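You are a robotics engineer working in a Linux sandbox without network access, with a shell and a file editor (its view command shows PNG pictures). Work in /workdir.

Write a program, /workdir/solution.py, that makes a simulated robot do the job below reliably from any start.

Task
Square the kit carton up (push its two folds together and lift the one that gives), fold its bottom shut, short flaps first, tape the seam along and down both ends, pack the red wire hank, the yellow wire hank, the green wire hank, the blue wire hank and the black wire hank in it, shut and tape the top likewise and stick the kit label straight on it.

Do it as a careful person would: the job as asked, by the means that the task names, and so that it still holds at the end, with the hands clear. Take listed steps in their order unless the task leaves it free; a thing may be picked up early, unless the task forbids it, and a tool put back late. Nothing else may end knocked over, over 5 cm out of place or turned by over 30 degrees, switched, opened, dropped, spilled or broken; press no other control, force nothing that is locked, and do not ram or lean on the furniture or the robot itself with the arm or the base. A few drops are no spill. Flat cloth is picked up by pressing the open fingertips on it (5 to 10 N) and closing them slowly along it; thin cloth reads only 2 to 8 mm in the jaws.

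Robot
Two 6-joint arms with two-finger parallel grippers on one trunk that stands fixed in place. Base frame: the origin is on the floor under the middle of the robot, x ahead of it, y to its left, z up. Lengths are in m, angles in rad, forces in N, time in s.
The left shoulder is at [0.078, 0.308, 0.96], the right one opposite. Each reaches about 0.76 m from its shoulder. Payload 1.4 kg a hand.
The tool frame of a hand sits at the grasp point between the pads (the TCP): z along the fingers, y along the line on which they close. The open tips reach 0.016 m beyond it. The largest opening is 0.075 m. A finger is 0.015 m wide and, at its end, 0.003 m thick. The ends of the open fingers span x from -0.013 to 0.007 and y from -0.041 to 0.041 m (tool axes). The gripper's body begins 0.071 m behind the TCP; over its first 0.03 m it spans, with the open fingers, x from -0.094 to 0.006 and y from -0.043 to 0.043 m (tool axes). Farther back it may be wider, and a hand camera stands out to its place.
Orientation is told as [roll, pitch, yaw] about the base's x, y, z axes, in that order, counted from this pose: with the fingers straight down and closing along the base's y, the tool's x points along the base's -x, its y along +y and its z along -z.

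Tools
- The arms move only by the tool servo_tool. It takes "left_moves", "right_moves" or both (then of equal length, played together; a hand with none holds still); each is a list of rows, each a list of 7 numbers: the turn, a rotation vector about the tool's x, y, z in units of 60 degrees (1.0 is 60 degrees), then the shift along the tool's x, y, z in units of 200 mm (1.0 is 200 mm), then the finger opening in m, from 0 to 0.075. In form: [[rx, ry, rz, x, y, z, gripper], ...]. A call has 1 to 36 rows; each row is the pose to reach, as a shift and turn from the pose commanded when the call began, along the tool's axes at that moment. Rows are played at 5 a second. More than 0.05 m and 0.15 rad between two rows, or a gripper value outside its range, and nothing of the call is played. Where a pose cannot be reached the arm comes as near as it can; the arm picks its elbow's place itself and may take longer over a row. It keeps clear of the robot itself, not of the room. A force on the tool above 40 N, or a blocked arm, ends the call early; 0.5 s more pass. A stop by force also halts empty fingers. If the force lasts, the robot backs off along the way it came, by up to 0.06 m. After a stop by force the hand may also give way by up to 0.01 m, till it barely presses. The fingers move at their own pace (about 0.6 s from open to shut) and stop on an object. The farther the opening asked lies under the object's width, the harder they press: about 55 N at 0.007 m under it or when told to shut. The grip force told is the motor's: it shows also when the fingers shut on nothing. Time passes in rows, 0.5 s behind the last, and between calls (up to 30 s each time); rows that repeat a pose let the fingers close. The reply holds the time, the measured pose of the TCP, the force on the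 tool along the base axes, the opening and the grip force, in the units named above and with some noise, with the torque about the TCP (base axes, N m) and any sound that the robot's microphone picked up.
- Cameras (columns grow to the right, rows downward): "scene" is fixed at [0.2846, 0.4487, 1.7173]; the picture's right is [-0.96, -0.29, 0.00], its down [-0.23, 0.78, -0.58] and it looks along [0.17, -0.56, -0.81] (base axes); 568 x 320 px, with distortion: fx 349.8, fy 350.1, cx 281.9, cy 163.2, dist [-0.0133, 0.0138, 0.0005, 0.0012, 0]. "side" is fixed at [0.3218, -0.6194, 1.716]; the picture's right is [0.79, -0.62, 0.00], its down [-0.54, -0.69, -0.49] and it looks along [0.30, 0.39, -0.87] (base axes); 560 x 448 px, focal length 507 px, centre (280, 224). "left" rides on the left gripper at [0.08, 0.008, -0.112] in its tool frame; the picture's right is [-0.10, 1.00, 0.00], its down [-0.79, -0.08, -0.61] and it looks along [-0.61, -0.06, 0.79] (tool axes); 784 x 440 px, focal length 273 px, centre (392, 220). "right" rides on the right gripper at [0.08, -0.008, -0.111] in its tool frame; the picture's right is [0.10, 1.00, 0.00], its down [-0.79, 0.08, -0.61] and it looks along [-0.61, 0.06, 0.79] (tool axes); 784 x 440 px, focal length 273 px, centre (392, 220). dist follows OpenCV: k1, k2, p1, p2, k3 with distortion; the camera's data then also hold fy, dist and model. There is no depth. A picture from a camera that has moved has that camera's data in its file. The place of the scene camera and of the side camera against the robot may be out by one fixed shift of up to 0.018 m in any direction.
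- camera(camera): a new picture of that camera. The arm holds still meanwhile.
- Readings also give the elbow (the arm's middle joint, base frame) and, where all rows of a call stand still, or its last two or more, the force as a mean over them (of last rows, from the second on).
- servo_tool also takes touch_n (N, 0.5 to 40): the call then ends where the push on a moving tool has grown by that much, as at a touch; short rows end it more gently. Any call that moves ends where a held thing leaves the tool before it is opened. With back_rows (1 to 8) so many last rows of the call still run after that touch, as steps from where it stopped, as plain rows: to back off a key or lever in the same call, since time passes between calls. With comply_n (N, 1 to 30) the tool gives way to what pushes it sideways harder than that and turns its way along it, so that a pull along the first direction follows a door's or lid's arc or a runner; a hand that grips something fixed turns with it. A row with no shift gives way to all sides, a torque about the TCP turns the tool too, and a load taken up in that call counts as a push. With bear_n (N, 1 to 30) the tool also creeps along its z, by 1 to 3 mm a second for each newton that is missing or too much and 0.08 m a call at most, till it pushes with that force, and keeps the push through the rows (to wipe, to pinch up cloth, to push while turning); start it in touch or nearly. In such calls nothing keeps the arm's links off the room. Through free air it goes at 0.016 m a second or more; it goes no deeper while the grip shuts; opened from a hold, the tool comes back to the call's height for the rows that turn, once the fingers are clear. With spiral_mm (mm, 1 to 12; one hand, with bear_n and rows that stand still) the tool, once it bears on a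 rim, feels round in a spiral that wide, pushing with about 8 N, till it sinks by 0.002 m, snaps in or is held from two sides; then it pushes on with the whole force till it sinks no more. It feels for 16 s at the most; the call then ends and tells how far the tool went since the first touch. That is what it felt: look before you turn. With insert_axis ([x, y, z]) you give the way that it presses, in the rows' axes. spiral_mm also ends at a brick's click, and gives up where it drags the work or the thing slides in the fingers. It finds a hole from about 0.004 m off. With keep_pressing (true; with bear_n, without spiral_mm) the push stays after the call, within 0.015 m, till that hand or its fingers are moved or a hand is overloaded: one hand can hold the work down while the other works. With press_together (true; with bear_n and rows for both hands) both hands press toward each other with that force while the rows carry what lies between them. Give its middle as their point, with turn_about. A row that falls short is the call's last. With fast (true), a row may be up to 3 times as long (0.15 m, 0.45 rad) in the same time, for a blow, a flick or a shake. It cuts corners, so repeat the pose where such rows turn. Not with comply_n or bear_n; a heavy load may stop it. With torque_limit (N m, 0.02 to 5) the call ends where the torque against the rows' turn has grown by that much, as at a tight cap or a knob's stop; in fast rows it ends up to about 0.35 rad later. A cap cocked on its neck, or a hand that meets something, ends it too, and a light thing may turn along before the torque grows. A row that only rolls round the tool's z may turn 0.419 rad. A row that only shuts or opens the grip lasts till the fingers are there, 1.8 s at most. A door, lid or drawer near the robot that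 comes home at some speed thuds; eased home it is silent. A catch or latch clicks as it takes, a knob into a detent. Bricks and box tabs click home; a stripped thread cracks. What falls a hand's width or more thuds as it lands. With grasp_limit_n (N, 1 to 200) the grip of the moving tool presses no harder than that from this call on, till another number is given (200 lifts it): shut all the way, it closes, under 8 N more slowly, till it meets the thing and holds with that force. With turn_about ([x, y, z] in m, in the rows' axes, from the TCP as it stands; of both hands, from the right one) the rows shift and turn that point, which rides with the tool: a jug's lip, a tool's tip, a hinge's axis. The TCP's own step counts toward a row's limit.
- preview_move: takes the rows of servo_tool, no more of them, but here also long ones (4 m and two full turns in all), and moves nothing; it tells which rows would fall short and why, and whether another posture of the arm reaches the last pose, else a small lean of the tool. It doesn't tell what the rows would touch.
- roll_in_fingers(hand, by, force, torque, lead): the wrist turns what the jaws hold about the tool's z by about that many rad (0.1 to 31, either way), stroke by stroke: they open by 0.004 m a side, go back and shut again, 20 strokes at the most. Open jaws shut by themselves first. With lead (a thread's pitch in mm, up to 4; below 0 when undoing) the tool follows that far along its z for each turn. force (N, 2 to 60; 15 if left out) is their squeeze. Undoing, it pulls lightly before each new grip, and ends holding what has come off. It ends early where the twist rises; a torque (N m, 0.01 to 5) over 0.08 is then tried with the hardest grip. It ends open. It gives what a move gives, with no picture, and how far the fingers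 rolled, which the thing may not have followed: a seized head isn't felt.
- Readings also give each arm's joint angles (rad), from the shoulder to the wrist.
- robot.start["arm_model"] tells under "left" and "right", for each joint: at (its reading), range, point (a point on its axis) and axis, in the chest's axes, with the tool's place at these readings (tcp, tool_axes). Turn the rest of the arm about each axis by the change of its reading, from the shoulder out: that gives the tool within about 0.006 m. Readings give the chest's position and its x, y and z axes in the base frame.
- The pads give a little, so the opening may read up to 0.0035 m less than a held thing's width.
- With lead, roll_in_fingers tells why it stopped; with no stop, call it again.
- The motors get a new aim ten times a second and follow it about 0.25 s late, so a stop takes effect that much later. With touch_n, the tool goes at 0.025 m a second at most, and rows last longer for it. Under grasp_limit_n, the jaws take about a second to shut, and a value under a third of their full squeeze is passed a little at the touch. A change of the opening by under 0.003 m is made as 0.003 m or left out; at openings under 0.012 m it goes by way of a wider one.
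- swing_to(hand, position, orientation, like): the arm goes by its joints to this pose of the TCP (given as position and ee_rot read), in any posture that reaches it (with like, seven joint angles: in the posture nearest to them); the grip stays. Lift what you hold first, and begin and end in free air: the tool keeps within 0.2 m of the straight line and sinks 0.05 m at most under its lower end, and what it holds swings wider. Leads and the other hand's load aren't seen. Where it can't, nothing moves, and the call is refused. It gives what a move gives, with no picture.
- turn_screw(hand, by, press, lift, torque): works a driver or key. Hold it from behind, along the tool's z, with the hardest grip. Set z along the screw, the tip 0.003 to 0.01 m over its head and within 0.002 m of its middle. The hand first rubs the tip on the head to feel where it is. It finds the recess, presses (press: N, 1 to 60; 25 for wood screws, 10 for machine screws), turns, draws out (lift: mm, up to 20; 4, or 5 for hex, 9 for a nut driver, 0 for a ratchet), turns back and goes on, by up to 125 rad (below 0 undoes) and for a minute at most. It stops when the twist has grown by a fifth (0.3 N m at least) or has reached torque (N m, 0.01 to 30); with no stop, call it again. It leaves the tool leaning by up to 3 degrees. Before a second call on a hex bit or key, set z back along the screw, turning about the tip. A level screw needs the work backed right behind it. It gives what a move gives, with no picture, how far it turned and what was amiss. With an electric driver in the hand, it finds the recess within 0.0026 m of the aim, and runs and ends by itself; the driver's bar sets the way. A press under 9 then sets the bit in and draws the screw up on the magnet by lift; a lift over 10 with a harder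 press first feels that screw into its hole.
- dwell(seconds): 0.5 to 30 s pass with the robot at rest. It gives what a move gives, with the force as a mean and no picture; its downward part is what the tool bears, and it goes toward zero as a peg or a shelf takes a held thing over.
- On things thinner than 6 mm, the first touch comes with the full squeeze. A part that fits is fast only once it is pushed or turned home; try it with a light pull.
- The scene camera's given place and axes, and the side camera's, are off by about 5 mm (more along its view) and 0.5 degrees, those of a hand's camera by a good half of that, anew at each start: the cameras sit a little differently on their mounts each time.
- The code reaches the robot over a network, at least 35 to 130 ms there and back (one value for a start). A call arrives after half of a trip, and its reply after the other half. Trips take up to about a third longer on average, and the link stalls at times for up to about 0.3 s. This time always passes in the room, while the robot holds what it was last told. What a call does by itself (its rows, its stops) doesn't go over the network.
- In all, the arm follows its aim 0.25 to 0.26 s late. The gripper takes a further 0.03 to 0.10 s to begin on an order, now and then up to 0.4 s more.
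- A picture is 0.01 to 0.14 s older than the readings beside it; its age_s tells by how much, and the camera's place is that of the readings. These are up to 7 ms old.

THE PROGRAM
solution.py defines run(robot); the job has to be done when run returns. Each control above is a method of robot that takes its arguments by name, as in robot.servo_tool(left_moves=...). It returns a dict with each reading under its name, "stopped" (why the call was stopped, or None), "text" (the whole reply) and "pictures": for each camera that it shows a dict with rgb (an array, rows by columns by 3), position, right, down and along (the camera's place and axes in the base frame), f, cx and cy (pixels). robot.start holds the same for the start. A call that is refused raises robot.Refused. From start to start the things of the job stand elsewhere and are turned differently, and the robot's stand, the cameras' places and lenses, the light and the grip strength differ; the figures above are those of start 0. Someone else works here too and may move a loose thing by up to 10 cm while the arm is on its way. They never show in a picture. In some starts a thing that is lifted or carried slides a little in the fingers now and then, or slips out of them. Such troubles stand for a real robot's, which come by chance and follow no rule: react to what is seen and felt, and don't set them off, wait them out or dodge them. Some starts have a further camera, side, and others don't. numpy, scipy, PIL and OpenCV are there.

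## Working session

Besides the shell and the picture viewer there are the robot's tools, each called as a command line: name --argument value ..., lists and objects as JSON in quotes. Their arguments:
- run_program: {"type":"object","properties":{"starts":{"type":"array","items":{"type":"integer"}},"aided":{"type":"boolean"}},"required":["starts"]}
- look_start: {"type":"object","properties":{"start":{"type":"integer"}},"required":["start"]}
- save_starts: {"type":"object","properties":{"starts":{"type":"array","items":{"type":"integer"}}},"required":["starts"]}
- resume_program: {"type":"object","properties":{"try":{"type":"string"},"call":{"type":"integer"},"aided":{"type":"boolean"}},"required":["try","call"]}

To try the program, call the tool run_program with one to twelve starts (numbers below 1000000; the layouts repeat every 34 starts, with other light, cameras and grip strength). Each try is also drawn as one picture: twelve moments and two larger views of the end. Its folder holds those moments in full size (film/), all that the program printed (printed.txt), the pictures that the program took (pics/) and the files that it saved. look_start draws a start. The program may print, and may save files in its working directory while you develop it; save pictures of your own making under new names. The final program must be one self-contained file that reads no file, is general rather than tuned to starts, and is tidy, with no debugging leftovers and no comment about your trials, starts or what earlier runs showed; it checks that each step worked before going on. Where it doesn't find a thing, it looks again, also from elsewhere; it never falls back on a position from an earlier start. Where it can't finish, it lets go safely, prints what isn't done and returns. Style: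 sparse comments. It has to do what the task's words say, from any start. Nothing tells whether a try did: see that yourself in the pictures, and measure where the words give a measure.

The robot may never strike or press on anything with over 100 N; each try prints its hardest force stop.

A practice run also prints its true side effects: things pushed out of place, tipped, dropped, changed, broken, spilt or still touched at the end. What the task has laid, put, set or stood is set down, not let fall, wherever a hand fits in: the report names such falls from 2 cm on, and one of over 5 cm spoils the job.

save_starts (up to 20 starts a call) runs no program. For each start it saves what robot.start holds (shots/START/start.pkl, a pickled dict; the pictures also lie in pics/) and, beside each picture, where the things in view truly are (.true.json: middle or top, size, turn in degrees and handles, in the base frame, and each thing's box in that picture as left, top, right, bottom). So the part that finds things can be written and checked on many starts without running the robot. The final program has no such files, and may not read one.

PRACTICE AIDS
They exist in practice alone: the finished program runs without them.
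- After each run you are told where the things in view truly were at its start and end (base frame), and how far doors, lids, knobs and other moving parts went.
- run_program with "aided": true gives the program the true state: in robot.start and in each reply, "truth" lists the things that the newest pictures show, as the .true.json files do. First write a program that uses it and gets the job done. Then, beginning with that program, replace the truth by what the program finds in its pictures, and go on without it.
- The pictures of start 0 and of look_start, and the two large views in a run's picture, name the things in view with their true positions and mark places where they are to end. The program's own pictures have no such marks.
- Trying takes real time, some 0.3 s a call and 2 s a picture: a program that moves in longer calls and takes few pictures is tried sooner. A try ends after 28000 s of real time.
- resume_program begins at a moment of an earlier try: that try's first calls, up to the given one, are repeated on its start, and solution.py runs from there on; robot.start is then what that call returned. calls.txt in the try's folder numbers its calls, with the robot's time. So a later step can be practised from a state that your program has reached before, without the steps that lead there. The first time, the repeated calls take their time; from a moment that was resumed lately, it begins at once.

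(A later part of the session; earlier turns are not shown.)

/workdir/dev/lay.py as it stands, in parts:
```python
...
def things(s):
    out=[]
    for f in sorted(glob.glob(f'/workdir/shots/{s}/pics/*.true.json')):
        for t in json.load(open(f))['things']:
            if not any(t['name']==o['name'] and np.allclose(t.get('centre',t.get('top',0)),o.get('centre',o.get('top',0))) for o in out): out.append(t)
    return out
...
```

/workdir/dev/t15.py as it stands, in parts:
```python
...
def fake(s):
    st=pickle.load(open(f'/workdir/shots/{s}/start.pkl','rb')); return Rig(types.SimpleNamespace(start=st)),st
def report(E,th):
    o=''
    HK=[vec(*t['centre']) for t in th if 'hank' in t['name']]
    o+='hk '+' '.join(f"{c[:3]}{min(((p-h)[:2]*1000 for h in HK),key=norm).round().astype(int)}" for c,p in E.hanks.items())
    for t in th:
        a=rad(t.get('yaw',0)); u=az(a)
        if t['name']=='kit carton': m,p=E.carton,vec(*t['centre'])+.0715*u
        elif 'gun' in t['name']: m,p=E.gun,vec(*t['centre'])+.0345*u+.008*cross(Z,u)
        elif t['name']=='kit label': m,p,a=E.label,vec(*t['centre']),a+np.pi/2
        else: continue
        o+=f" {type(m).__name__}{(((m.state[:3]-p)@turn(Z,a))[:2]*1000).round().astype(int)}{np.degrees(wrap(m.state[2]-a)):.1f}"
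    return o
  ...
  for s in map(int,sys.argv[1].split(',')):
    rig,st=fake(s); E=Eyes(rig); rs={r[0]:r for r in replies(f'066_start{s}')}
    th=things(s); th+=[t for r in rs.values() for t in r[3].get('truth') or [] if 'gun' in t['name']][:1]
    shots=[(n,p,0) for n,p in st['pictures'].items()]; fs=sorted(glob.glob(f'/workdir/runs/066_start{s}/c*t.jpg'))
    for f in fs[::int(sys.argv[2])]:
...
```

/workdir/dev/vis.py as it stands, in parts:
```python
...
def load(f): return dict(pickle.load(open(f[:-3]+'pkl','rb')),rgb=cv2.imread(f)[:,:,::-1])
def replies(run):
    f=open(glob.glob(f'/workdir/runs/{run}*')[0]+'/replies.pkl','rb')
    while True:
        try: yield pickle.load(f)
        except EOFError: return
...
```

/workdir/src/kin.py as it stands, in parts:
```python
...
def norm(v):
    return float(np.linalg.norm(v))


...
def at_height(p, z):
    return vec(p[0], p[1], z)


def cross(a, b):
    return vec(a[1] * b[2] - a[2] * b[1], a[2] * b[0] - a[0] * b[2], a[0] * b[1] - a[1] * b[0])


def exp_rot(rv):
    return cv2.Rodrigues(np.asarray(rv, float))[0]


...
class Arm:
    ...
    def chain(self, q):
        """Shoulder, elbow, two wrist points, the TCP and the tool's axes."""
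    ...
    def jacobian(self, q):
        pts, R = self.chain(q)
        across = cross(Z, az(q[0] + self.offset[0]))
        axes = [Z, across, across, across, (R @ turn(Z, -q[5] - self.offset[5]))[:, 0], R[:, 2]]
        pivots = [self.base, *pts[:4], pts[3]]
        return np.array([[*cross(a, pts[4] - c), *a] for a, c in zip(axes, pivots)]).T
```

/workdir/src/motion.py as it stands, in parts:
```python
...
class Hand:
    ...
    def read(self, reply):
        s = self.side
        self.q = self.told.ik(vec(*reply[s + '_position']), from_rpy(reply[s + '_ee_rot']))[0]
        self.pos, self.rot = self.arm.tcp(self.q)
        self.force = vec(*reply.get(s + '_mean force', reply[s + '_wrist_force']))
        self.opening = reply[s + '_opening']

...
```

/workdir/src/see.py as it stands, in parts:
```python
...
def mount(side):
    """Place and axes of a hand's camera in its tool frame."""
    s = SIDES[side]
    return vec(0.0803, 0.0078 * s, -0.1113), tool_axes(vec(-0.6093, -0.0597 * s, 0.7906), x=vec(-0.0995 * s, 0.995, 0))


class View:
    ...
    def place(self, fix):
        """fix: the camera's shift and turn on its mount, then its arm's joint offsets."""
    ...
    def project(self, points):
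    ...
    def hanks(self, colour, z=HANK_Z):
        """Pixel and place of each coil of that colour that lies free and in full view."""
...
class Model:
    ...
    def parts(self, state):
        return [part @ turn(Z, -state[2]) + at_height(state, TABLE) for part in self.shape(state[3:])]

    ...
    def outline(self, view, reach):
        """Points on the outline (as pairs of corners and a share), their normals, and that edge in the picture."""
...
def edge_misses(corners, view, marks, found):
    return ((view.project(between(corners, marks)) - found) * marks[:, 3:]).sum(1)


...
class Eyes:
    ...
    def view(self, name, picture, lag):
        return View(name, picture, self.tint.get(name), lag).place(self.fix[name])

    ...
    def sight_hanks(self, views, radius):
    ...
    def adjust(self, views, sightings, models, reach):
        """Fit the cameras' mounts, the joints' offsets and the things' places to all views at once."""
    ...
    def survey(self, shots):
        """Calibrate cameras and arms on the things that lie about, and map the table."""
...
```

```bash
cd /workdir/dev; cat t13.py | head -70; cat > t16.py <<'E'
from t15 import *
s=int(sys.argv[1])
rig,st=fake(s); E=Eyes(rig); rs={r[0]:r for r in replies(f'066_start{s}')}
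th=things(s); th+=[t for r in rs.values() for t in r[3].get('truth') or [] if 'gun' in t['name']][:1]
shots=[(n,p,0) for n,p in st['pictures'].items()]; fs=sorted(glob.glob(f'/workdir/runs/066_start{s}/c*t.jpg'))
for f in fs[::int(sys.argv[2])]:
    n=f.split('_')[-1][:-4]; shots.append((n,load(f),BACKLASH*np.sign(rs[int(os.path.basename(f)[1:4])][4][n]['slack'])))
old=E.adjust
def adj(views,sight,models,reach):
    e=old(views,sight,models,reach)
    print('reach',reach,'err',round(e,2),*[np.degrees(E.fix[h][6:]).round(1) for h in SIDES])
    for n in E.fix: print('    ',n,(E.fix[n][:3]*1000).round(1),np.degrees(E.fix[n][3:6]).round(2),sum(v.name==n for v,_,_ in sight),np.round([norm(v.project(E.hanks[c])-uv) for v,c,uv in sight if v.name==n],1))
    return e
E.adjust=adj
E.survey(shots); print(report(E,th))
E
python t16.py 6 3
```

```text
import sys; sys.path.insert(0,'/workdir/dev')
from t11 import *
from scipy.spatial.transform import Rotation
import see0
D=pickle.load(open('/tmp/cal.pkl','rb'))
def grav(side,q):
    pts,R=chain(side,q); J=jacobian(side,q); c=pts[4]+R@vec(-.034,0,-.106)
    t=J.T@np.r_[Z,np.cross(c-pts[4],Z)]*12.
    ac=vec(-np.sin(q[0]),np.cos(q[0]),0)
    for j,ms in((1,((1.5,.5*(pts[0]+pts[1])),(1.0,.5*(pts[1]+pts[2])),(.8,pts[2]))),(2,((1.0,.5*(pts[1]+pts[2])),(.8,pts[2])))):
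        for m,c in ms: t[j]+=9.8*m*np.cross(ac,c-pts[j-1])[2]
    return -t
def setup(s):
    st=pickle.load(open(f'shots/{s}/start.pkl','rb')); tint={c:View(c,p).tint for c,p in st['pictures'].items()}
    f=open(f'runs/066_start{s}/replies.pkl','rb'); rs={}
    while True:
        try: r=pickle.load(f); rs[r[0]]=r
        except EOFError: break
    Vs=[]
    for d in D[s]['data']:
        V=View(d['side'],load(f"runs/066_start{s}/{d['name']}"),tint[d['side']]); m,Rm=mount(V.name); R=V.axes@Rm.T
        V.q=ik(V.name,V.at-R@m,R)[0]; V.obs=d['obs']; V.g=grav(V.name,V.q); V.slack=np.sign(rs[int(d['name'][1:4])][4][V.name]['slack']); V.edges=None; V.tag=d['name']; Vs.append(V)
    return Vs
def fit(s,Vs,side,model,x0=None,show=False):
    Vs=[V for V in Vs if V.name==side]; HK0=D[s]['HK']; m,Rm=mount(side)
    sig=np.r_[[.06]*6,[.003]*3,[.005]*3,[.003]*15,.001,.001,.006,[.01*('g' in model)+1e-9]*3,[.03*('g' in model)+1e-9]*3,[.01*('b' in model)+1e-9]*6,[.01*('s' in model)+1e-9]*6,[.005*('B' in model)+1e-9]*3,[.02*('B' in model)+1e-9]*3,[.03*('h' in model)+1e-9]*12,1,.002,.002,.002]
    act=sig>1e-8
    def place(y):
        x=np.zeros(len(sig)); x[act]=y*sig[act]
        for V in Vs:
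            q=V.q+x[:6]+x[30:36]*V.g+x[36:42]*V.slack+x[42:48]*np.tanh(V.g/.05)+x[54:60]*np.sin(V.q)+x[60:66]*np.cos(V.q); pts,R=chain(side,q); o=vec(.06,.3*SIDES[side],.96); B=exp_rot(x[51:54])
            V.at,V.axes=o+B@(pts[4]+R@(m+x[6:9])-o)+x[48:51],B@R@exp_rot(x[9:12])@Rm
        u=az(D[s]['yaw']+np.degrees(x[29])); see0.HIGH=.091+x[67]; see0.WIDE=.14+x[68]
        return x,HK0+x[12:27].reshape(5,3),panels(vec(*(np.array(D[s]['c'][:2])+x[27:29]),TABLE+BOARD/2),np.column_stack([u,np.cross(Z,u),Z]),rad(2)+x[69]*7)
    def res(y,parts=False):
        x,HK,shape=place(y); P=rim(shape)
        a=np.concatenate([V.project(HK[i])-uv for V in Vs for i,uv,nm in V.obs]); b=np.concatenate([[]]+[((V.project(P[V.edges[0]])-V.edges[2])*V.edges[1]).sum(1)+x[66] for V in Vs if V.edges])
        return (a,b) if parts else np.r_[a,b*.4,y]
    y=np.zeros(act.sum())
    for V in Vs: V.edges=None
    for reach in(0,10,5):
        if reach:
            shape=place(y)[2]
            for V in Vs: V.edges=outline(V,shape,reach)
        y=least_squares(res,y,loss='soft_l1',max_nfev=8).x
    a,b=res(y,True); x=place(y)[0]
    o=f'{s} {side[0]} {model:5s} hank {np.median(abs(a)):.2f} {np.percentile(abs(a),90):.2f} edge {np.median(abs(b)):.2f} {np.percentile(abs(b),90):.2f} n{len(b)} dq{np.degrees(x[:6])}'
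    for k,sl,f in(('g',slice(30,36),57.3),('b',slice(36,42),57.3),('s',slice(42,48),57.3),('B',slice(48,51),1000),('B',slice(51,54),57.3),('h',slice(54,66),57.3)):
        if k in model: o+=f' {k}{(x[sl]*f).round(2)}'
    print(o,'e',x[66].round(2),x[67:]*1000,flush=True)
if __name__=='__main__':
  for s in map(int,sys.argv[1].split(',')):
    Vs=setup(s)
    for side in SIDES:
        for model in sys.argv[2:]: fit(s,Vs,side,model)
reach 16 err 1.52 [ 2.9 -0.3  0.9  3.3  0.5 -1.1] [ 1.5  0.6 -0.6 -2.5 -3.5 -1.1]
     left [0.8 0.  1.5] [-0.14 -0.24 -0.01] 23 [0.3 0.5 1.1 0.3 0.2 0.1 0.8 1.  0.8 0.2 1.6 0.5 0.5 0.3 1.1 1.  0.7 1.  0.6 0.3 0.5 1.  1.3]
     right [-1.1 -3.5 -5.9] [-0.68 -0.03  0.06] 10 [1.2 0.7 0.2 0.9 0.3 1.9 1.7 0.5 0.8 0.7]
     scene [11.6 10.3 -8.7] [ 0.15 -0.47  1.49] 3 [1.1 0.4 1.1]
     side [-14.4  19.6   5.5] [0.74 0.5  2.21] 5 [0.6 0.6 0.7 0.2 0.9]
reach 12 err 1.25 [ 3.5  0.1  0.6  3.4  0.4 -1. ] [ 2.   0.1 -0.5 -3.2 -3.6 -1.2]
     left [ 1.6 -0.6  2.5] [-0.12 -0.5   0.  ] 23 [0.3 0.6 1.3 0.1 0.4 1.1 1.4 1.2 2.3 0.2 1.  0.8 0.7 0.8 1.6 0.9 0.8 0.7 1.3 0.5 1.  1.2 1.5]
     right [-3.6 -2.3 -4.2] [-0.45  0.21  0.04] 9 [0.5 0.6 1.4 0.8 1.3 1.7 0.6 0.4 1. ]
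     scene [29.2 17.  -3. ] [-0.35 -0.78  3.06] 3 [1.  0.4 0.6]
     side [-21.8  31.5   8. ] [0.67 0.39 3.14] 5 [0.1 0.3 0.9 0.2 0.4]
reach 5 err 1.08 [ 3.6  0.2  0.6  3.2  0.5 -0.9] [ 2.   0.1 -0.4 -3.2 -3.5 -1. ]
     left [ 1.2 -0.6  2.8] [-0.17 -0.45  0.  ] 23 [0.4 0.8 1.3 0.1 0.2 1.2 1.4 1.1 3.3 0.2 0.8 0.8 0.7 0.8 1.6 0.6 0.7 0.5 1.  0.8 1.  1.4 2.2]
     right [-3.2 -0.9 -2.2] [-0.32  0.04  0.01] 9 [0.6 0.  1.7 0.7 0.9 2.8 0.7 0.9 1.5]
     scene [30.4 17.4 -2.1] [-0.37 -0.69  3.02] 3 [1.1 0.6 0.7]
     side [-22.6  31.2   7.3] [0.63 0.19 3.01] 5 [0.2 0.2 0.7 0.1 0.3]
reach 3 err 1.02 [ 3.5  0.3  0.6  3.   0.5 -0.7] [ 2.   0.  -0.3 -3.2 -3.4 -1.1]
     left [1.1 1.1 1.8] [ 0.04 -0.34 -0.03] 23 [0.2 1.  0.7 0.5 0.1 0.9 1.5 0.9 2.7 0.7 1.5 0.5 0.3 1.  1.2 0.9 0.8 0.5 1.3 0.7 1.5 1.3 2.2]
     right [-3.5 -1.1 -2.5] [-0.28  0.07  0.02] 9 [1.1 0.4 1.7 0.  1.9 2.1 0.9 1.2 1.5]
     scene [30.3 19.5  2. ] [-0.68 -0.68  3.03] 3 [0.8 0.3 0.7]
     side [-22.2  34.9   0.4] [0.17 0.17 2.91] 5 [0.2 0.1 0.8 0.3 0.1]
hk red[-8 21] yel[-13  19] gre[-10  18] blu[ 3 29] bla[ 0 13] Carton[-25  12]3.4 Label[11 27]2.5 Gun[32 36]-1.9
```

```bash
cd /workdir/dev; cat > t17.py <<'E'
from t15 import *
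def shots_of(s,k,o=0):
    rig,st=fake(s); E=Eyes(rig); rs={r[0]:r for r in replies(f'066_start{s}')}
    th=things(s); th+=[t for r in rs.values() for t in r[3].get('truth') or [] if 'gun' in t['name']][:1]
    shots=[(n,p,0) for n,p in st['pictures'].items()]; fs=sorted(glob.glob(f'/workdir/runs/066_start{s}/c*t.jpg'))
    for f in fs[o::k]:
        n=f.split('_')[-1][:-4]; shots.append((n,load(f),BACKLASH*np.sign(rs[int(os.path.basename(f)[1:4])][4][n]['slack'])))
    return E,shots,th
if __name__=='__main__':
  for s in map(int,sys.argv[1].split(',')):
    E,shots,th=shots_of(s,int(sys.argv[2]))
    tints=[(sh[0],E.view(*sh).tint) for sh in shots]; E.tint={name:np.median([t for n,t in tints if n==name],0) for name in E.fix}
    views=[E.view(*sh) for sh in shots]
    E.adjust(views,E.sight_hanks(views,.05),[],16); S=E.sight_hanks(views,.02)
    HK=[vec(*t['centre']) for t in th if 'hank' in t['name']]; T={c:min(HK,key=lambda h:norm(h-p)) for c,p in E.hanks.items()}
    print(s,T)
    names=list(E.fix); mounts=np.r_[[.003]*3,[.005]*3]
    sp=np.concatenate([np.r_[mounts,rad([1,.5,.4,3,3,3])] if n in SIDES else mounts*np.repeat([4,2],3) for n in names]); cut=np.cumsum([len(E.fix[n]) for n in names])
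    for hs in(.002,.1):
        def misses(x):
            F=dict(zip(names,np.split(x[:-15]*sp,cut))); H=dict(zip(T,np.array(list(T.values()))+x[-15:].reshape(5,3)*(hs,hs,.002)))
            for v in views: v.place(F[v.name])
            misses.F,misses.H=F,H
            return np.concatenate([v.project(H[c])-uv for v,c,uv in S])/.6
        x,r=fit(misses,np.zeros(len(sp)+15),2.5,4)
        print(' hs',hs,'n',len(r),'chi',(2.5**2*np.log1p((r/2.5)**2)).sum().round(),'prior',(x@x).round(),*[np.degrees(misses.F[h][6:]).round(1) for h in SIDES])
        print('     ',[((misses.H[c]-T[c])*1000).round().astype(int).tolist() for c in T])
        for n in names: print('     ',n,(misses.F[n][:3]*1000).round(1),np.degrees(misses.F[n][3:6]).round(2))
E
python t17.py 6,0 3
```

```text
6 {'red': array([0.515, 0.116, 0.753]), 'yellow': array([0.416, 0.112, 0.753]), 'green': array([0.377, 0.285, 0.753]), 'blue': array([0.512, 0.019, 0.753]), 'black': array([ 0.349, -0.069,  0.753])}
 hs 0.002 n 80 chi 180.0 prior 86.0 [ 2.3 -0.1  0.2  2.3  1.8  0.2] [-0.2  0.4 -0.2 -2.  -3.9 -1.2]
      [[-3, 2, -2], [-9, 2, -3], [2, 3, -2], [3, 8, 0], [-3, -2, -1]]
      left [1.5 2.1 3. ] [ 0.13  0.15 -0.04]
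      right [-0.  -4.  -4.1] [-0.79 -0.71  0.07]
      scene [ 7.   4.4 -3.6] [-0.07 -0.2   0.32]
      side [ 0.  11.7  5.8] [ 0.   -0.17  0.55]
 hs 0.1 n 80 chi 73.0 prior 56.0 [ 2.6 -0.3  0.8  3.3  0.6 -1. ] [ 1.5  0.3 -0.3 -2.3 -3.7 -1. ]
      [[-13, 15, -2], [-18, 13, -2], [-12, 11, -1], [-3, 22, -2], [-6, 8, -2]]
      left [0.2 0.  0.9] [-0.16 -0.14 -0.01]
      right [-0.5 -2.4 -3.3] [-0.61 -0.59  0.04]
      scene [ 8.4 12.2 -7.3] [ 0.1  -0.25  1.03]
      side [-11.8  16.8   5.4] [0.67 0.52 1.84]
0 {'red': array([0.512, 0.037, 0.753]), 'yellow': array([0.521, 0.194, 0.753]), 'green': array([0.437, 0.031, 0.753]), 'blue': array([ 0.429, -0.08 ,  0.753]), 'black': array([0.656, 0.089, 0.753])}
 hs 0.002 n 88 chi 105.0 prior 72.0 [ 2.  -0.4  0.4  0.4  2.5  2.5] [ 1.3 -0.5  0.  -4.2  0.7 -0.9]
      [[1, 4, -1], [-6, 3, -3], [0, -3, 0], [0, -3, 1], [0, 6, -3]]
      left [ 1.2  1.1 -0.8] [0.63 0.18 0.  ]
      right [-0.4  4.5 -5.2] [ 0.67  0.31 -0.1 ]
      scene [5.7 9.4 4. ] [0.02 0.05 1.2 ]
      side [6.7 6.  2.7] [ 0.15 -0.52  0.17]
 hs 0.1 n 88 chi 66.0 prior 49.0 [ 2.8 -0.2  0.5  0.6  2.4  2.3] [ 2.1 -0.5 -0.1 -4.5  0.6 -0.8]
      [[2, 13, -1], [-9, 13, -1], [1, 5, 0], [3, 4, 0], [-1, 18, -3]]
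      left [ 2.7 -1.4 -0.7] [ 0.26 -0.2   0.05]
      right [-0.3  2.8 -5.1] [ 0.49  0.41 -0.06]
      scene [ 4.1 15.   4. ] [0.07 0.21 1.85]
      side [5.3 9.9 5.2] [ 0.31 -0.59  0.4 ]
```

```bash
cd /workdir/dev; python t17.py 6,0 1; grep -n "class View" -A22 see0.py; grep -n "def mount" -A5 see0.py t11.py t12.py; cat t12.py | head -40
```

```text
6 {'red': array([0.515, 0.116, 0.753]), 'yellow': array([0.416, 0.112, 0.753]), 'green': array([0.377, 0.285, 0.753]), 'blue': array([0.512, 0.019, 0.753]), 'black': array([ 0.349, -0.069,  0.753])}
 hs 0.002 n 196 chi 612.0 prior 232.0 [ 2.6 -0.3  0.5  3.1  0.8 -0.7] [ 0.8  0.4 -0.3 -3.  -3.6 -0.5]
      [[-5, 11, -4], [-12, 10, -4], [-1, 6, -2], [2, 17, -3], [-2, 5, -1]]
      left [1.9 2.1 3. ] [ 0.07 -0.33 -0.05]
      right [-3.9  3.  -5.4] [ 0.09  0.08 -0.06]
      scene [10.9 12.8 -8. ] [-0.01 -0.19  0.62]
      side [-0.2 10.9 -4.5] [0.32 0.52 1.17]
 hs 0.1 n 196 chi 330.0 prior 97.0 [ 3.6 -0.1  1.1  3.   0.3 -1. ] [ 1.8  0.6 -0.6 -3.2 -3.9 -0.5]
      [[-10, 25, -5], [-15, 21, -5], [-11, 19, -4], [0, 32, -5], [-2, 15, -4]]
      left [-0.1 -0.3  0.4] [-0.13 -0.22 -0.  ]
      right [-3.3  2.9 -2.7] [ 0.02  0.03 -0.06]
      scene [10.2 16.6 -6. ] [ 0.21 -0.27  1.04]
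      side [-9.9 24.7  3.1] [0.9  0.85 2.42]
0 {'red': array([0.512, 0.037, 0.753]), 'yellow': array([0.521, 0.194, 0.753]), 'green': array([0.437, 0.031, 0.753]), 'blue': array([ 0.429, -0.08 ,  0.753]), 'black': array([0.656, 0.089, 0.753])}
 hs 0.002 n 210 chi 468.0 prior 163.0 [ 2.3  0.2 -0.   0.8  2.3  2.4] [ 2.  -1.1  1.3 -5.5  0.8 -0.6]
      [[1, 8, -2], [-8, 9, -5], [1, 0, -2], [1, 1, -1], [-2, 12, -4]]
      left [ 2.1 -0.3  1.5] [ 0.35 -0.24  0.03]
      right [ 2.1  4.6 -3.1] [ 0.57 -0.16 -0.1 ]
      scene [ 5.  13.4  3.4] [0.01 0.19 1.58]
      side [ 6.  10.   1.3] [ 0.18 -0.58  0.34]
 hs 0.1 n 210 chi 391.0 prior 71.0 [3.1 0.2 0.1 0.9 2.3 2.4] [ 2.6 -1.   0.9 -5.5  0.9 -0.7]
      [[4, 15, -3], [-9, 16, -5], [3, 6, -2], [5, 7, -2], [-1, 21, -5]]
      left [ 1.8 -0.8  0.9] [ 0.28 -0.2   0.04]
      right [ 1.3  2.2 -1.8] [ 0.33 -0.   -0.05]
      scene [ 4.5 17.   2.7] [0.07 0.25 2.06]
      side [ 5.6 12.   3.7] [ 0.29 -0.66  0.5 ]
11:class View:
12-    def __init__(s,name,pic,tint=None):
13-        s.name=name; s.at=np.array(pic['position'],float); s.axes=np.array([pic[k] for k in('right','down','along')],float).T
14-        s.f=vec(pic['f'],pic.get('fy',pic['f'])); s.c=vec(pic['cx'],pic['cy']); s.dist=np.array(pic.get('dist',np.zeros(5)),float)
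15-        s.raw=pic['rgb']; s.size=vec(*s.raw.shape[1::-1])
16-        rgb=cv2.GaussianBlur(s.raw.astype('f4'),(0,0),0.8); L=np.log(rgb+4)
17-        ch=np.dstack([L[...,0]-L[...,1],L[...,2]-L[...,1],rgb[...,1]])
18-        if tint is None:
19-            g=np.stack(np.meshgrid(np.arange(.34,.66,.004),np.arange(-.5,.36,.004),[TABLE]),-1).reshape(-1,3); uv=s.project(g); c=s.sample(ch,uv[s.inside(uv)])
20-            c=c[c[:,2]>0.7*np.percentile(c[:,2],90)]; tint=np.median(c,0)
21-            for _ in range(3): tint=np.median(c[np.abs(c-tint)[:,:2].max(1)<.06],0)
22-        s.tint=tint; r,b,v=s.r,s.b,s.v=ch[...,0]-tint[0],ch[...,1]-tint[1],ch[...,2]/tint[2]
23-        s.colours={'red':(r>.45)&(b>-.75*r),'yellow':(b<-.55)&(r<-.36*b),'green':(r<-.35)&(b<.1),'blue':(b>.35)&(r<-.15),'black':(v<.36)&(np.hypot(r,b-.1)<.3)}
24-        s.card=(r>.1)&(r<.4)&(b<-.1)&(b>-.6)&(v>.12)
25-        s.bare=(np.hypot(r,b)<.1)&(v>.4)
26-    def project(s,P):
27-        d=(P-s.at)@s.axes; z=np.maximum(d[...,2],1e-3); x,y=d[...,0]/z,d[...,1]/z
28-        if s.dist.any():
29-            k1,k2,p1,p2,k3=s.dist; r=np.minimum(x*x+y*y,2); g=1+k1*r+k2*r*r+k3*r**3
30-            x,y=x*g+2*p1*x*y+p2*(r+2*x*x),y*g+p1*(r+2*y*y)+2*p2*x*y
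31-        return np.stack([x,y],-1)*s.f+s.c-0.5
32-    def rays(s,uv):
33-        xy=(np.asarray(uv,float)+0.5-s.c)/s.f
see0.py:8:def mount(side):
see0.py-9-    s=SIDES[side]; along=unit(vec(-.6093,-.0597*s,.7906)); R=tool_axes(along,x=vec(-.0995*s,.995,0))
see0.py-10-    return vec(.0803,.0078*s,-.1113),R
see0.py-11-class View:
see0.py-12-    def __init__(s,name,pic,tint=None):
see0.py-13-        s.name=name; s.at=np.array(pic['position'],float); s.axes=np.array([pic[k] for k in('right','down','along')],float).T
import sys; sys.path.insert(0,'/workdir/dev')
from see0 import *
import pickle
np.set_printoptions(precision=1,suppress=True,linewidth=200)
D=pickle.load(open('/tmp/cal.pkl','rb'))
for s in map(int,sys.argv[1:]):
  for d in D[s]['data']:
    if len(d['obs'])<3 or len(d['k'])<30: continue
    m,Rm=mount(d['side']); R=d['axes']@Rm.T; p=d['at']-R@m; q=ik(d['side'],p,R)[0]
    R2=exp_rot(d['x'][:3])@R; p2=d['at']+d['x'][3:]-R2@m; q2=ik(d['side'],p2,R2)[0]
    print(s,d['name'][1:6],'q',q,'dq',np.degrees(q2-q),'dp',((p2-p)*1000).round(),'tool',np.degrees(R.T@d['x'][:3]))
```

```bash
cd /workdir/dev; cat > t18.py <<'E'
from t17 import *
def grav(arm,q):
    pts,R=arm.chain(q); J=arm.jacobian(q); c=pts[4]+R@vec(-.034,0,-.106)
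    t=J.T@np.r_[Z,np.cross(c-pts[4],Z)]*12.
    ac=vec(-np.sin(q[0]),np.cos(q[0]),0)
    for j,ms in((1,((1.5,.5*(pts[0]+pts[1])),(1.0,.5*(pts[1]+pts[2])),(.8,pts[2]))),(2,((1.0,.5*(pts[1]+pts[2])),(.8,pts[2])))):
        for m,c in ms: t[j]+=9.8*m*np.cross(ac,c-pts[j-1])[2]
    return -t
def prep(s):
    f=f'/tmp/prep{s}.pkl'
    if os.path.exists(f): return pickle.load(open(f,'rb'))
    E,shots,th=shots_of(s,1)
    sight=[]; old=E.adjust
    def adj(v,S,m,r): sight[:]=S; return old(v,S,m,r)
    E.adjust=adj; E.survey(shots); V=E.views
    edges={k:[(v,*m.outline(v,3)) for v in V] for k,m in(('carton',E.carton),('label',E.label))}
    for v in V:
        v.masks=v.bright=None
        if v.name in SIDES: v.g=grav(Arm(v.name),v.q)
    out=V,sight,edges,E.hanks,E.carton,E.label,th; pickle.dump(out,open(f,'wb')); return out
def study(s,model):
    V,S,edges,H0,C,Lb,th=prep(s); P={}
    def add(k,sig,on=True): P[k]=(np.array(sig,float)*(1 if on else 0))
    for h in SIDES:
        add(h+'m',[.003]*3+[.005]*3); add(h+'q',rad([2,2,2,3,3,3])); add(h+'B',[.02]*3,'B' in model); add(h+'T',[.02]*2,'T' in model)
        add(h+'g',[0,.01,.01,.03,.03,.03],'g' in model); add(h+'k',[.02]*6,'k' in model); add(h+'f',[.02,5,5,.05],'f' in model); add(h+'t',[.01]*3,'t' in model)
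        add(h+'h',[.02]*12,'h' in model)
    for n in {v.name for v in V}-set(SIDES): add(n+'m',[.012]*3+[.01]*3)
    add('H',[.05,.05,.005]*5); w=30 if 'F' in model else 1
    add('C',[.001*w,.001*w,.006*w,.01]); add('L',[.001*w,.001*w,.01*w]); add('e',[.5]*2)
    sig=np.concatenate(list(P.values())); act=sig>0; cut=np.cumsum([len(p) for p in P.values()])
    tc=[t for t in th if t['name']=='kit carton'][0]; tl=[t for t in th if t['name']=='kit label'][0]
    c0=C.state.copy(); c0[:3]=*(vec(*tc['centre'])+.0715*az(rad(tc['yaw'])))[:2],rad(tc['yaw']); c0[3]=rad(2); l0=vec(*tl['centre'][:2],rad(tl['yaw']+90))
    for v in V: v.f0,v.c0=getattr(v,'f0',v.f),getattr(v,'c0',v.centre)
    def misses(y,parts=False):
        x=0*sig; x[act]=y*sig[act]; p=misses.p=dict(zip(P,np.split(x,cut)))
        for v in V:
            n=v.name
            if n in SIDES:
                q=v.q+p[n+'g']*v.g+p[n+'k']*(v.q-vec(0,0,1.6,1,0,0))+p[n+'h'][:6]*np.sin(v.q)+p[n+'h'][6:]*np.cos(v.q); pts,R=Arm(n,p[n+'q']).chain(q); o=vec(.06,.3*SIDES[n],.96); B=exp_rot(np.r_[p[n+'T'],0]); m,Rm=mount(n)
                v.at,v.axes=o+B@(pts[4]+R@(m+p[n+'m'][:3])-o)+p[n+'B'],B@R@exp_rot(p[n+'m'][3:])@Rm
                v.f=v.f0*(1+p[n+'f'][0]); v.centre=v.c0+p[n+'f'][1:3]; v.dist=vec(p[n+'f'][3],0,0,0,0)
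            else: v.place(p[n+'m'])
        H=misses.H=dict(zip(H0,np.array([at_height(h,HANK_Z) for h in H0.values()])+p['H'].reshape(5,3)))
        a=np.concatenate([v.project(H[c])-uv for v,c,uv in S]); cc=np.vstack(C.parts(c0+np.r_[p['C'],0,0,0,0])); ll=np.vstack(Lb.parts(l0+p['L']))
        b=np.concatenate([edge_misses(cc,*e)-.5-p['e'][0] for e in edges['carton']]); c=np.concatenate([edge_misses(ll,*e)+.5-p['e'][1] for e in edges['label']])
        return (a,b,c) if parts else np.r_[a,.3*b,.3*c]/.6
    y=np.zeros(act.sum()); y,r=fit(misses,y,20,2); y,r=fit(misses,y,2,2); p=misses.p
    a,b,c=misses(y,True)
    print(s,f'{model:5s} chi {(4*np.log1p((r/2)**2)).sum():.0f}+{y@y:.0f}',*[f'{np.median(abs(e)):.2f}/{np.percentile(abs(e),90):.2f}' for e in(a,b,c)],'C',(p['C'][:2]*1000).round(),np.degrees(p['C'][2]).round(1),'Hz',(p['H'][2::3]*1000).mean().round(1))
    for h in SIDES:
        print('      ',np.degrees(p[h+'q']).round(1),'m',(p[h+'m'][:3]*1000).round(),np.degrees(p[h+'m'][3:]).round(1),*[f'{k}{(p[h+k]*f).round(d)}' for k,f,d in(('B',1000,0),('T',57.3,1),('g',57.3,2),('k',100,1),('f',1,3),('h',57.3,1)) if k in model])
    return p
if __name__=='__main__':
    for s in map(int,sys.argv[1].split(',')):
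        for m in sys.argv[2:]: study(s,m)
E
(python t18.py 6 - F B g k f > /tmp/a.txt 2>&1 &); python t18.py 0 - F B g k f; sleep 5; cat /tmp/a.txt
```

```text
0 -     chi 1277+540 0.54/2.21 0.79/2.18 0.84/1.97 C [15.  8.] 1.9 Hz -4.8
       [ 2.3  0.8 -0.3  0.7  2.3  2.5] m [1. 1. 2.] [ 0.5 -0.1 -0. ]
       [ 1.7 -0.9  1.2 -5.3  0.9 -0.6] m [ 0.  3. -7.] [ 0.4  0.2 -0.1]
0 F     chi 872+73 0.53/1.51 0.64/1.67 0.70/1.51 C [23. 17.] 2.8 Hz -4.6
       [ 3.2  0.7 -0.1  0.8  2.3  2.5] m [1. 0. 1.] [ 0.4 -0.1  0. ]
       [ 2.7 -0.7  0.6 -5.3  1.2 -0.6] m [ 0.  2. -3.] [ 0.3  0.1 -0. ]
0 B     chi 800+23 0.44/1.26 0.63/1.65 0.67/1.44 C [-1. -1.] 0.2 Hz -4.5
       [ 0.6  0.6 -0.1  0.7  2.3  2.5] m [1. 0. 1.] [ 0.4 -0.1  0. ] B[ 7.  4. -0.]
       [ 0.1 -0.   0.5 -5.6  1.2 -0.7] m [ 1.  1. -3.] [ 0.2  0.1 -0. ] B[-20.   4.   5.]
0 g     chi 1051+268 0.54/1.72 0.70/1.99 0.75/1.69 C [10.  6.] 1.5 Hz -5.0
       [ 1.8  1.2 -1.1  0.8  2.3  2.6] m [1. 1. 2.] [ 0.6 -0.2 -0. ] g[ 0.   -0.02  0.08  0.04 -0.08  2.11]
       [ 1.6 -3.1  3.  -5.4  1.1 -0.5] m [-2.  2. -6.] [ 0.3  0.5 -0. ] g[ 0.    0.12 -0.08 -0.06  0.78 -3.12]
0 k     chi 1021+159 0.52/1.72 0.71/1.86 0.71/1.64 C [8. 3.] 1.2 Hz -4.6
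       [ 1.5  1.6 -1.4  1.1  2.4  2.6] m [-0.  1.  2.] [0.5 0.1 0. ] k[-0.6 -0.4 -0.  -0.5 -0.2 -0.2]
       [ 1.1 -3.   3.5 -6.   1.  -0.6] m [-0.  1. -6.] [ 0.3  0.2 -0. ] k[ 1.1  1.9 -0.2  0.2 -0.2  0.1]
0 f     chi 1259+499 0.56/2.10 0.75/2.17 0.75/1.98 C [14.  8.] 1.8 Hz -4.9
       [ 2.3  0.8 -0.3  0.7  2.3  2.6] m [ 3.  1. -0.] [ 0.6 -0.1  0. ] f[ 0.005 -0.628 -0.025  0.003]
       [ 1.7 -0.9  1.4 -5.5  0.9 -0.6] m [-2.  2. -4.] [ 0.5  0.2 -0. ] f[-0.003 -1.046 -0.24  -0.007]
6 -     chi 1610+596 0.83/2.86 0.90/2.34 1.01/2.67 C [10. 13.] 1.9 Hz -4.0
       [ 2.5  0.6 -0.1  3.2  0.6 -0.7] m [1. 1. 1.] [-0.  -0.2 -0. ]
       [ 0.5  0.  -0.  -3.1 -3.9 -0.5] m [-2.  4. -3.] [ 0.2 -0.2 -0.1]
6 F     chi 1011+86 0.62/1.72 0.76/1.81 0.77/1.80 C [13. 27.] 3.2 Hz -2.4
       [ 3.5 -0.   0.9  3.2  0.3 -0.9] m [-1. -0. -0.] [-0.2 -0.1 -0. ]
       [ 1.9  0.2 -0.4 -3.2 -3.9 -0.5] m [-2.  3. -2.] [ 0.1 -0.1 -0.1]
6 B     chi 663+14 0.31/1.12 0.61/1.56 0.50/1.30 C [-0. -0.] 0.2 Hz -1.8
       [-0.1  0.4  0.8  3.   0.3 -1.1] m [ 0. -1. -0.] [-0.2 -0.2  0. ] B[18.  3.  5.]
       [-0.9  1.  -0.7 -3.5 -3.9 -0.3] m [-1.  4. -1.] [ 0.  -0.2 -0.1] B[-17.  -7.   5.]
6 g     chi 1377+413 0.83/2.42 0.83/2.16 0.81/1.97 C [ 6. 11.] 1.8 Hz -3.8
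       [ 2.2  0.7  0.   3.2  0.5 -0.7] m [1. 2. 2.] [ 0.1 -0.2 -0. ] g[ 0.   -0.01 -0.02  0.09 -0.14 -0.18]
       [ 0.5 -2.4  1.1 -3.4 -3.7 -0.6] m [-3.  4. -2.] [ 0.2  0.  -0.1] g[ 0.    0.13  0.05  0.07  0.59 -1.48]
6 k     chi 1259+201 0.66/2.16 0.82/2.14 0.77/2.20 C [3. 7.] 1.3 Hz -3.1
       [ 1.5  1.1 -0.9  3.6  0.5 -0.8] m [1. 1. 2.] [-0.  -0.2 -0. ] k[-0.9 -0.6 -0.2 -0.7 -0.3 -0.2]
       [-0.4 -2.6  2.9 -3.8 -3.9 -0.5] m [-1.  3. -2.] [ 0.1 -0.3 -0.1] k[1.9 2.5 0.1 0.4 0.1 0.1]
6 f     chi 1589+574 0.73/2.89 0.88/2.31 0.98/2.75 C [ 9. 13.] 1.9 Hz -3.9
       [ 2.5  0.6 -0.   3.1  0.6 -0.7] m [0. 1. 2.] [-0.  -0.2 -0. ] f[-0.005 -0.391 -0.054  0.001]
       [ 0.5 -0.1  0.2 -3.4 -3.9 -0.5] m [-4.  6. -2.] [ 0.2 -0.4 -0.1] f[-0.007  1.487  1.851 -0.002]
```

```bash
cd /workdir/dev; sed -i "s/add(h+'t',\[.01\]\*3,'t' in model)/add(h+'t',[.02]*3,'t' in model)/; s/R@(m+p\[n+'m'\]\[:3\])-o)/R@(m+p[n+'m'][:3]+p[n+'t'])-o)/; s/('B',1000,0),/('B',1000,0),('t',1000,0),/" t18.py
cat > t19.py <<'E'
from t18 import *
for s in map(int,sys.argv[1].split(',')):
    p=study(s,sys.argv[2]); rig,st=fake(s)
    for h in rig.hands:
        d=Arm(h.side,p[h.side+'q']).tcp(h.q)[0]-h.pos
        print('     start tcp',h.pos,'offset error',(d*1000).round(),'with B',((d+p[h.side+'B'])*1000).round())
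E
(python t19.py 29,31,6 B > /tmp/a.txt 2>&1 &); python t19.py 0,33 B; python t18.py 0 t Bt Bg BT Bk Bh; python t18.py 6 t Bg; sleep 5; cat /tmp/a.txt
```

```text
0 B     chi 800+23 0.44/1.26 0.63/1.65 0.67/1.44 C [-1. -1.] 0.2 Hz -4.5
       [ 0.6  0.6 -0.1  0.7  2.3  2.5] m [1. 0. 1.] [ 0.4 -0.1  0. ] B[ 7.  4. -0.]
       [ 0.1 -0.   0.5 -5.6  1.2 -0.7] m [ 1.  1. -3.] [ 0.2  0.1 -0. ] B[-20.   4.   5.]
     start tcp [0.288 0.418 0.995] offset error [-1. -3. -2.] with B [ 7.  1. -2.]
     start tcp [ 0.32  -0.228  0.975] offset error [21.  2. -5.] with B [ 1.  6. -0.]
33 B     chi 853+16 0.42/1.14 0.63/1.66 0.56/1.49 C [-0. -1.] -0.1 Hz -2.5
       [ 0.5  0.4  0.1 -0.1  1.4 -3. ] m [-1. -1. -1.] [ 0.1 -0.6  0. ] B[1. 4. 1.]
       [ 0.6  1.   0.   1.4  0.3 -4.5] m [ 1. -2. -1.] [-0.1 -0.1 -0. ] B[11. -1.  2.]
     start tcp [0.314 0.241 1.012] offset error [ 0. -4. -1.] with B [ 1. -0. -0.]
     start tcp [ 0.26  -0.076  1.018] offset error [-5. -5. -4.] with B [ 6. -7. -2.]
0 t     chi 1281+529 0.54/2.21 0.80/2.20 0.84/1.97 C [15.  8.] 1.9 Hz -4.8
       [ 2.3  0.8 -0.3  0.7  2.3  2.5] m [0. 0. 0.] [ 0.5 -0.1  0. ] t[1. 1. 2.]
       [ 1.7 -0.9  1.2 -5.3  0.9 -0.7] m [ 0.  0. -0.] [ 0.4  0.2 -0. ] t[ 0.  3. -7.]
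0 Bt    chi 800+21 0.44/1.26 0.63/1.64 0.66/1.44 C [-1. -1.] 0.2 Hz -4.5
       [ 0.6  0.6 -0.1  0.7  2.3  2.5] m [0. 0. 0.] [ 0.4 -0.1  0. ] B[ 7.  4. -0.] t[1. 0. 1.]
       [ 0.1 -0.   0.5 -5.6  1.2 -0.7] m [ 0.  0. -0.] [ 0.2  0.1 -0. ] B[-20.   4.   5.] t[ 1.  1. -3.]
0 Bg    chi 683+21 0.36/1.17 0.55/1.57 0.52/1.38 C [-0. -0.] 0.2 Hz -3.9
       [ 0.5 -0.3  0.1  0.7  2.3  2.5] m [-0. -0.  2.] [0.4 0.1 0. ] B[10.  2. -0.] g[0.   0.03 0.06 0.22 0.39 0.71]
       [ 0.1 -1.1  1.4 -5.8  1.2 -0.6] m [-0.  1. -2.] [ 0.2  0.2 -0. ] B[-18.   5.   4.] g[ 0.    0.05 -0.03  0.17  0.26 -0.08]
0 BT    chi 745+20 0.40/1.41 0.60/1.56 0.55/1.34 C [-1. -0.] 0.3 Hz -3.4
       [ 0.7  0.8 -0.1  0.8  2.4  2.5] m [ 1. -0.  0.] [ 0.4 -0.   0. ] B[ 5.  2. -1.] T[ 0.3 -0.6]
       [ 0.1  0.2  0.5 -5.6  1.2 -0.6] m [ 1.  1. -3.] [ 0.2  0.2 -0. ] B[-21.   3.   4.] T[ 0.3 -0.1]
0 Bk    chi 729+20 0.39/1.26 0.57/1.57 0.60/1.39 C [-0. -0.] 0.2 Hz -4.1
       [0.5 0.3 0.1 0.8 2.3 2.5] m [-0.  0.  1.] [0.4 0.  0. ] B[ 9.  3. -1.] k[-0.   0.1 -0.3 -0.5 -0.2 -0.2]
       [ 0.2 -0.6  0.7 -5.4  1.2 -0.7] m [-0.  1. -2.] [ 0.2  0.2 -0. ] B[-19.   5.   2.] k[-0.2  0.5 -0.1 -0.3 -0.2  0.1]
0 Bh    chi 674+21 0.38/1.14 0.55/1.49 0.50/1.33 C [-0.  0.] 0.2 Hz -4.1
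       [0.5 0.6 0.5 0.8 2.4 2.5] m [-1. -0.  2.] [0.4 0.  0. ] B[11.  2. -2.] h[-0.1 -0.1  0.  -0.2 -0.2 -0.1  0.  -0.7  0.3  0.3 -0.  -0. ]
       [-0.2 -0.3  1.1 -5.4  1.4 -0.6] m [-1.  1. -2.] [ 0.2  0.2 -0. ] B[-18.   5.   3.] h[-0.   0.2  0.  -0.3 -0.1  0.1  0.3 -0.5  0.2 -0.1 -0.1  0. ]
6 t     chi 1612+590 0.82/2.86 0.91/2.34 1.02/2.67 C [10. 13.] 1.9 Hz -4.0
       [ 2.5  0.6 -0.1  3.2  0.6 -0.7] m [0. 0. 0.] [-0.  -0.2 -0. ] t[1. 1. 1.]
       [ 0.5  0.  -0.  -3.1 -3.9 -0.6] m [-0.  0. -0.] [ 0.2 -0.2 -0. ] t[-2.  4. -3.]
6 Bg    chi 558+14 0.30/1.00 0.57/1.50 0.42/1.09 C [0. 0.] 0.2 Hz -1.4
       [-0.1 -0.4  1.4  2.8  0.2 -1. ] m [-1. -0.  1.] [-0.1 -0.2 -0. ] B[20.  2.  4.] g[ 0.    0.05 -0.01  0.28  0.3  -1.02]
       [-0.9 -0.1 -0.3 -3.7 -3.9 -0.4] m [-1.  4.  0.] [ 0.1 -0.1 -0.1] B[-16.  -5.   4.] g[0.   0.04 0.02 0.24 0.44 0.49]
29 B     chi 670+17 0.37/1.06 0.60/1.50 0.44/1.36 C [-0. -0.] 0.3 Hz -2.3
       [ 0.   0.2  0.2  4.6 -0.6  0.6] m [-1.  0.  3.] [-0.1 -0.1 -0. ] B[20. -3. -1.]
       [-0.4  0.3 -0.4  0.6 -1.5 -1.4] m [-5.  2. -1.] [ 0.2  0.1 -0. ] B[ 1. -2. -0.]
     start tcp [0.269 0.447 1.009] offset error [-18.  -7.   3.] with B [  2. -11.   3.]
     start tcp [ 0.347 -0.191  0.954] offset error [-1.  1.  1.] with B [-0. -1.  0.]
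31 B     chi 830+12 0.48/1.31 0.66/1.64 0.66/1.52 C [-0.  0.] -0.1 Hz -1.3
       [ 0.7  1.2 -0.3  1.2  2.3 -4.2] m [-2. -1.  0.] [-0.1  0.2 -0. ] B[6. 5. 3.]
       [ 0.1  0.7  0.1  2.5 -0.7  0.5] m [-2. -3.  2.] [ 0.1 -0.2  0.1] B[12. -4.  1.]
     start tcp [0.324 0.226 1.006] offset error [-3. -6. -2.] with B [ 2. -1.  0.]
     start tcp [ 0.314 -0.103  0.955] offset error [-10.  -4.  -2.] with B [ 2. -7. -1.]
6 B     chi 663+14 0.31/1.12 0.61/1.56 0.50/1.30 C [-0. -0.] 0.2 Hz -1.8
       [-0.1  0.4  0.8  3.   0.3 -1.1] m [ 0. -1. -0.] [-0.2 -0.2  0. ] B[18.  3.  5.]
       [-0.9  1.  -0.7 -3.5 -3.9 -0.3] m [-1.  4. -1.] [ 0.  -0.2 -0.1] B[-17.  -7.   5.]
     start tcp [0.267 0.452 1.004] offset error [-13. -10.  -2.] with B [ 5. -6.  2.]
     start tcp [ 0.302 -0.143  1.013] offset error [13. 15. -2.] with B [-4.  8.  3.]
```

```bash
cd /workdir/dev; python - <<'E'
s=open('t18.py').read()
s=s.replace("def prep(s):","""def lev(arm,q):
    R=arm.tcp(q)[1]; return -arm.jacobian(q).T@np.r_[Z,cross(R@vec(-.034,0,-.106),Z)]
def prep(s):""")
s=s.replace("    for v in V: v.f0","    if 'l' in model:\n        for v in V:\n            if v.name in SIDES: v.g=12*lev(Arm(v.name),v.q)\n    for v in V: v.f0")
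s=s.replace("[0,.01,.01,.03,.03,.03]","[0,.003,.003,.01,.01,0]")
open('t18.py','w').write(s)
E
(python t18.py 29,31 Bgl > /tmp/a.txt 2>&1 &); python t18.py 0,33,6 Bgl;  sleep 3; cat /tmp/a.txt
```

```text
0 Bgl   chi 688+23 0.36/1.21 0.55/1.61 0.52/1.49 C [-0. -0.] 0.2 Hz -3.8
       [ 0.5 -0.4  0.1  0.8  2.3  2.5] m [-1. -0.  2.] [0.4 0.1 0. ] B[10.  2. -0.] g[0.   0.11 0.1  0.13 0.43 0.  ]
       [ 0.1 -1.2  1.4 -5.8  1.2 -0.6] m [ 0.  1. -2.] [ 0.2  0.2 -0. ] B[-19.   5.   4.] g[ 0.    0.14 -0.09  0.17  0.25  0.  ]
33 Bgl   chi 706+14 0.35/0.90 0.59/1.54 0.51/1.41 C [-0. -0.] -0.1 Hz -2.3
       [ 0.5 -0.5  0.7 -0.5  1.4 -3. ] m [-2. -2.  1.] [ 0.  -0.3  0. ] B[1. 4. 4.] g[ 0.    0.13 -0.03  0.42  0.55  0.  ]
       [ 0.5  0.3  0.2  1.2  0.2 -4.5] m [ 1. -1.  1.] [ 0.  -0.1 -0. ] B[11. -1.  2.] g[0.   0.09 0.04 0.23 0.4  0.  ]
6 Bgl   chi 558+17 0.30/0.96 0.55/1.51 0.42/1.11 C [0. 0.] 0.2 Hz -1.4
       [-0.1 -0.5  1.4  2.8  0.2 -1. ] m [-0. -0.  1.] [-0.1 -0.2 -0. ] B[20.  2.  4.] g[ 0.    0.13 -0.05  0.28  0.31  0.  ]
       [-0.9 -0.4 -0.1 -3.7 -3.9 -0.4] m [-2.  4.  0.] [ 0.1 -0.  -0.1] B[-16.  -5.   4.] g[0.   0.14 0.01 0.19 0.48 0.  ]
29 Bgl   chi 529+24 0.28/0.87 0.53/1.34 0.41/1.09 C [0. 1.] 0.2 Hz -2.1
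       [ 0.  -1.   0.8  4.6 -0.6  0.6] m [-2.  0.  5.] [-0. -0. -0.] B[22. -4. -2.] g[ 0.    0.14 -0.06  0.32  0.48  0.  ]
       [-0.5  0.2 -0.6  0.5 -1.5 -1.4] m [-6.  2. -0.] [ 0.2  0.  -0. ] B[ 1. -1. -1.] g[ 0.    0.02  0.06  0.08 -0.22  0.  ]
31 Bgl   chi 700+19 0.41/1.12 0.63/1.53 0.54/1.30 C [-0.  0.] -0.1 Hz -1.1
       [ 0.7  0.1  0.5  0.9  2.4 -4.2] m [-3. -1.  2.] [-0.   0.3 -0. ] B[7. 4. 4.] g[ 0.    0.15 -0.05  0.26  0.43  0.  ]
       [ 0.1  1.  -0.6  2.4 -0.6  0.5] m [-3. -3.  4.] [ 0.  -0.1  0.1] B[12. -4.  3.] g[ 0.   -0.    0.16  0.17  0.31  0.  ]
```

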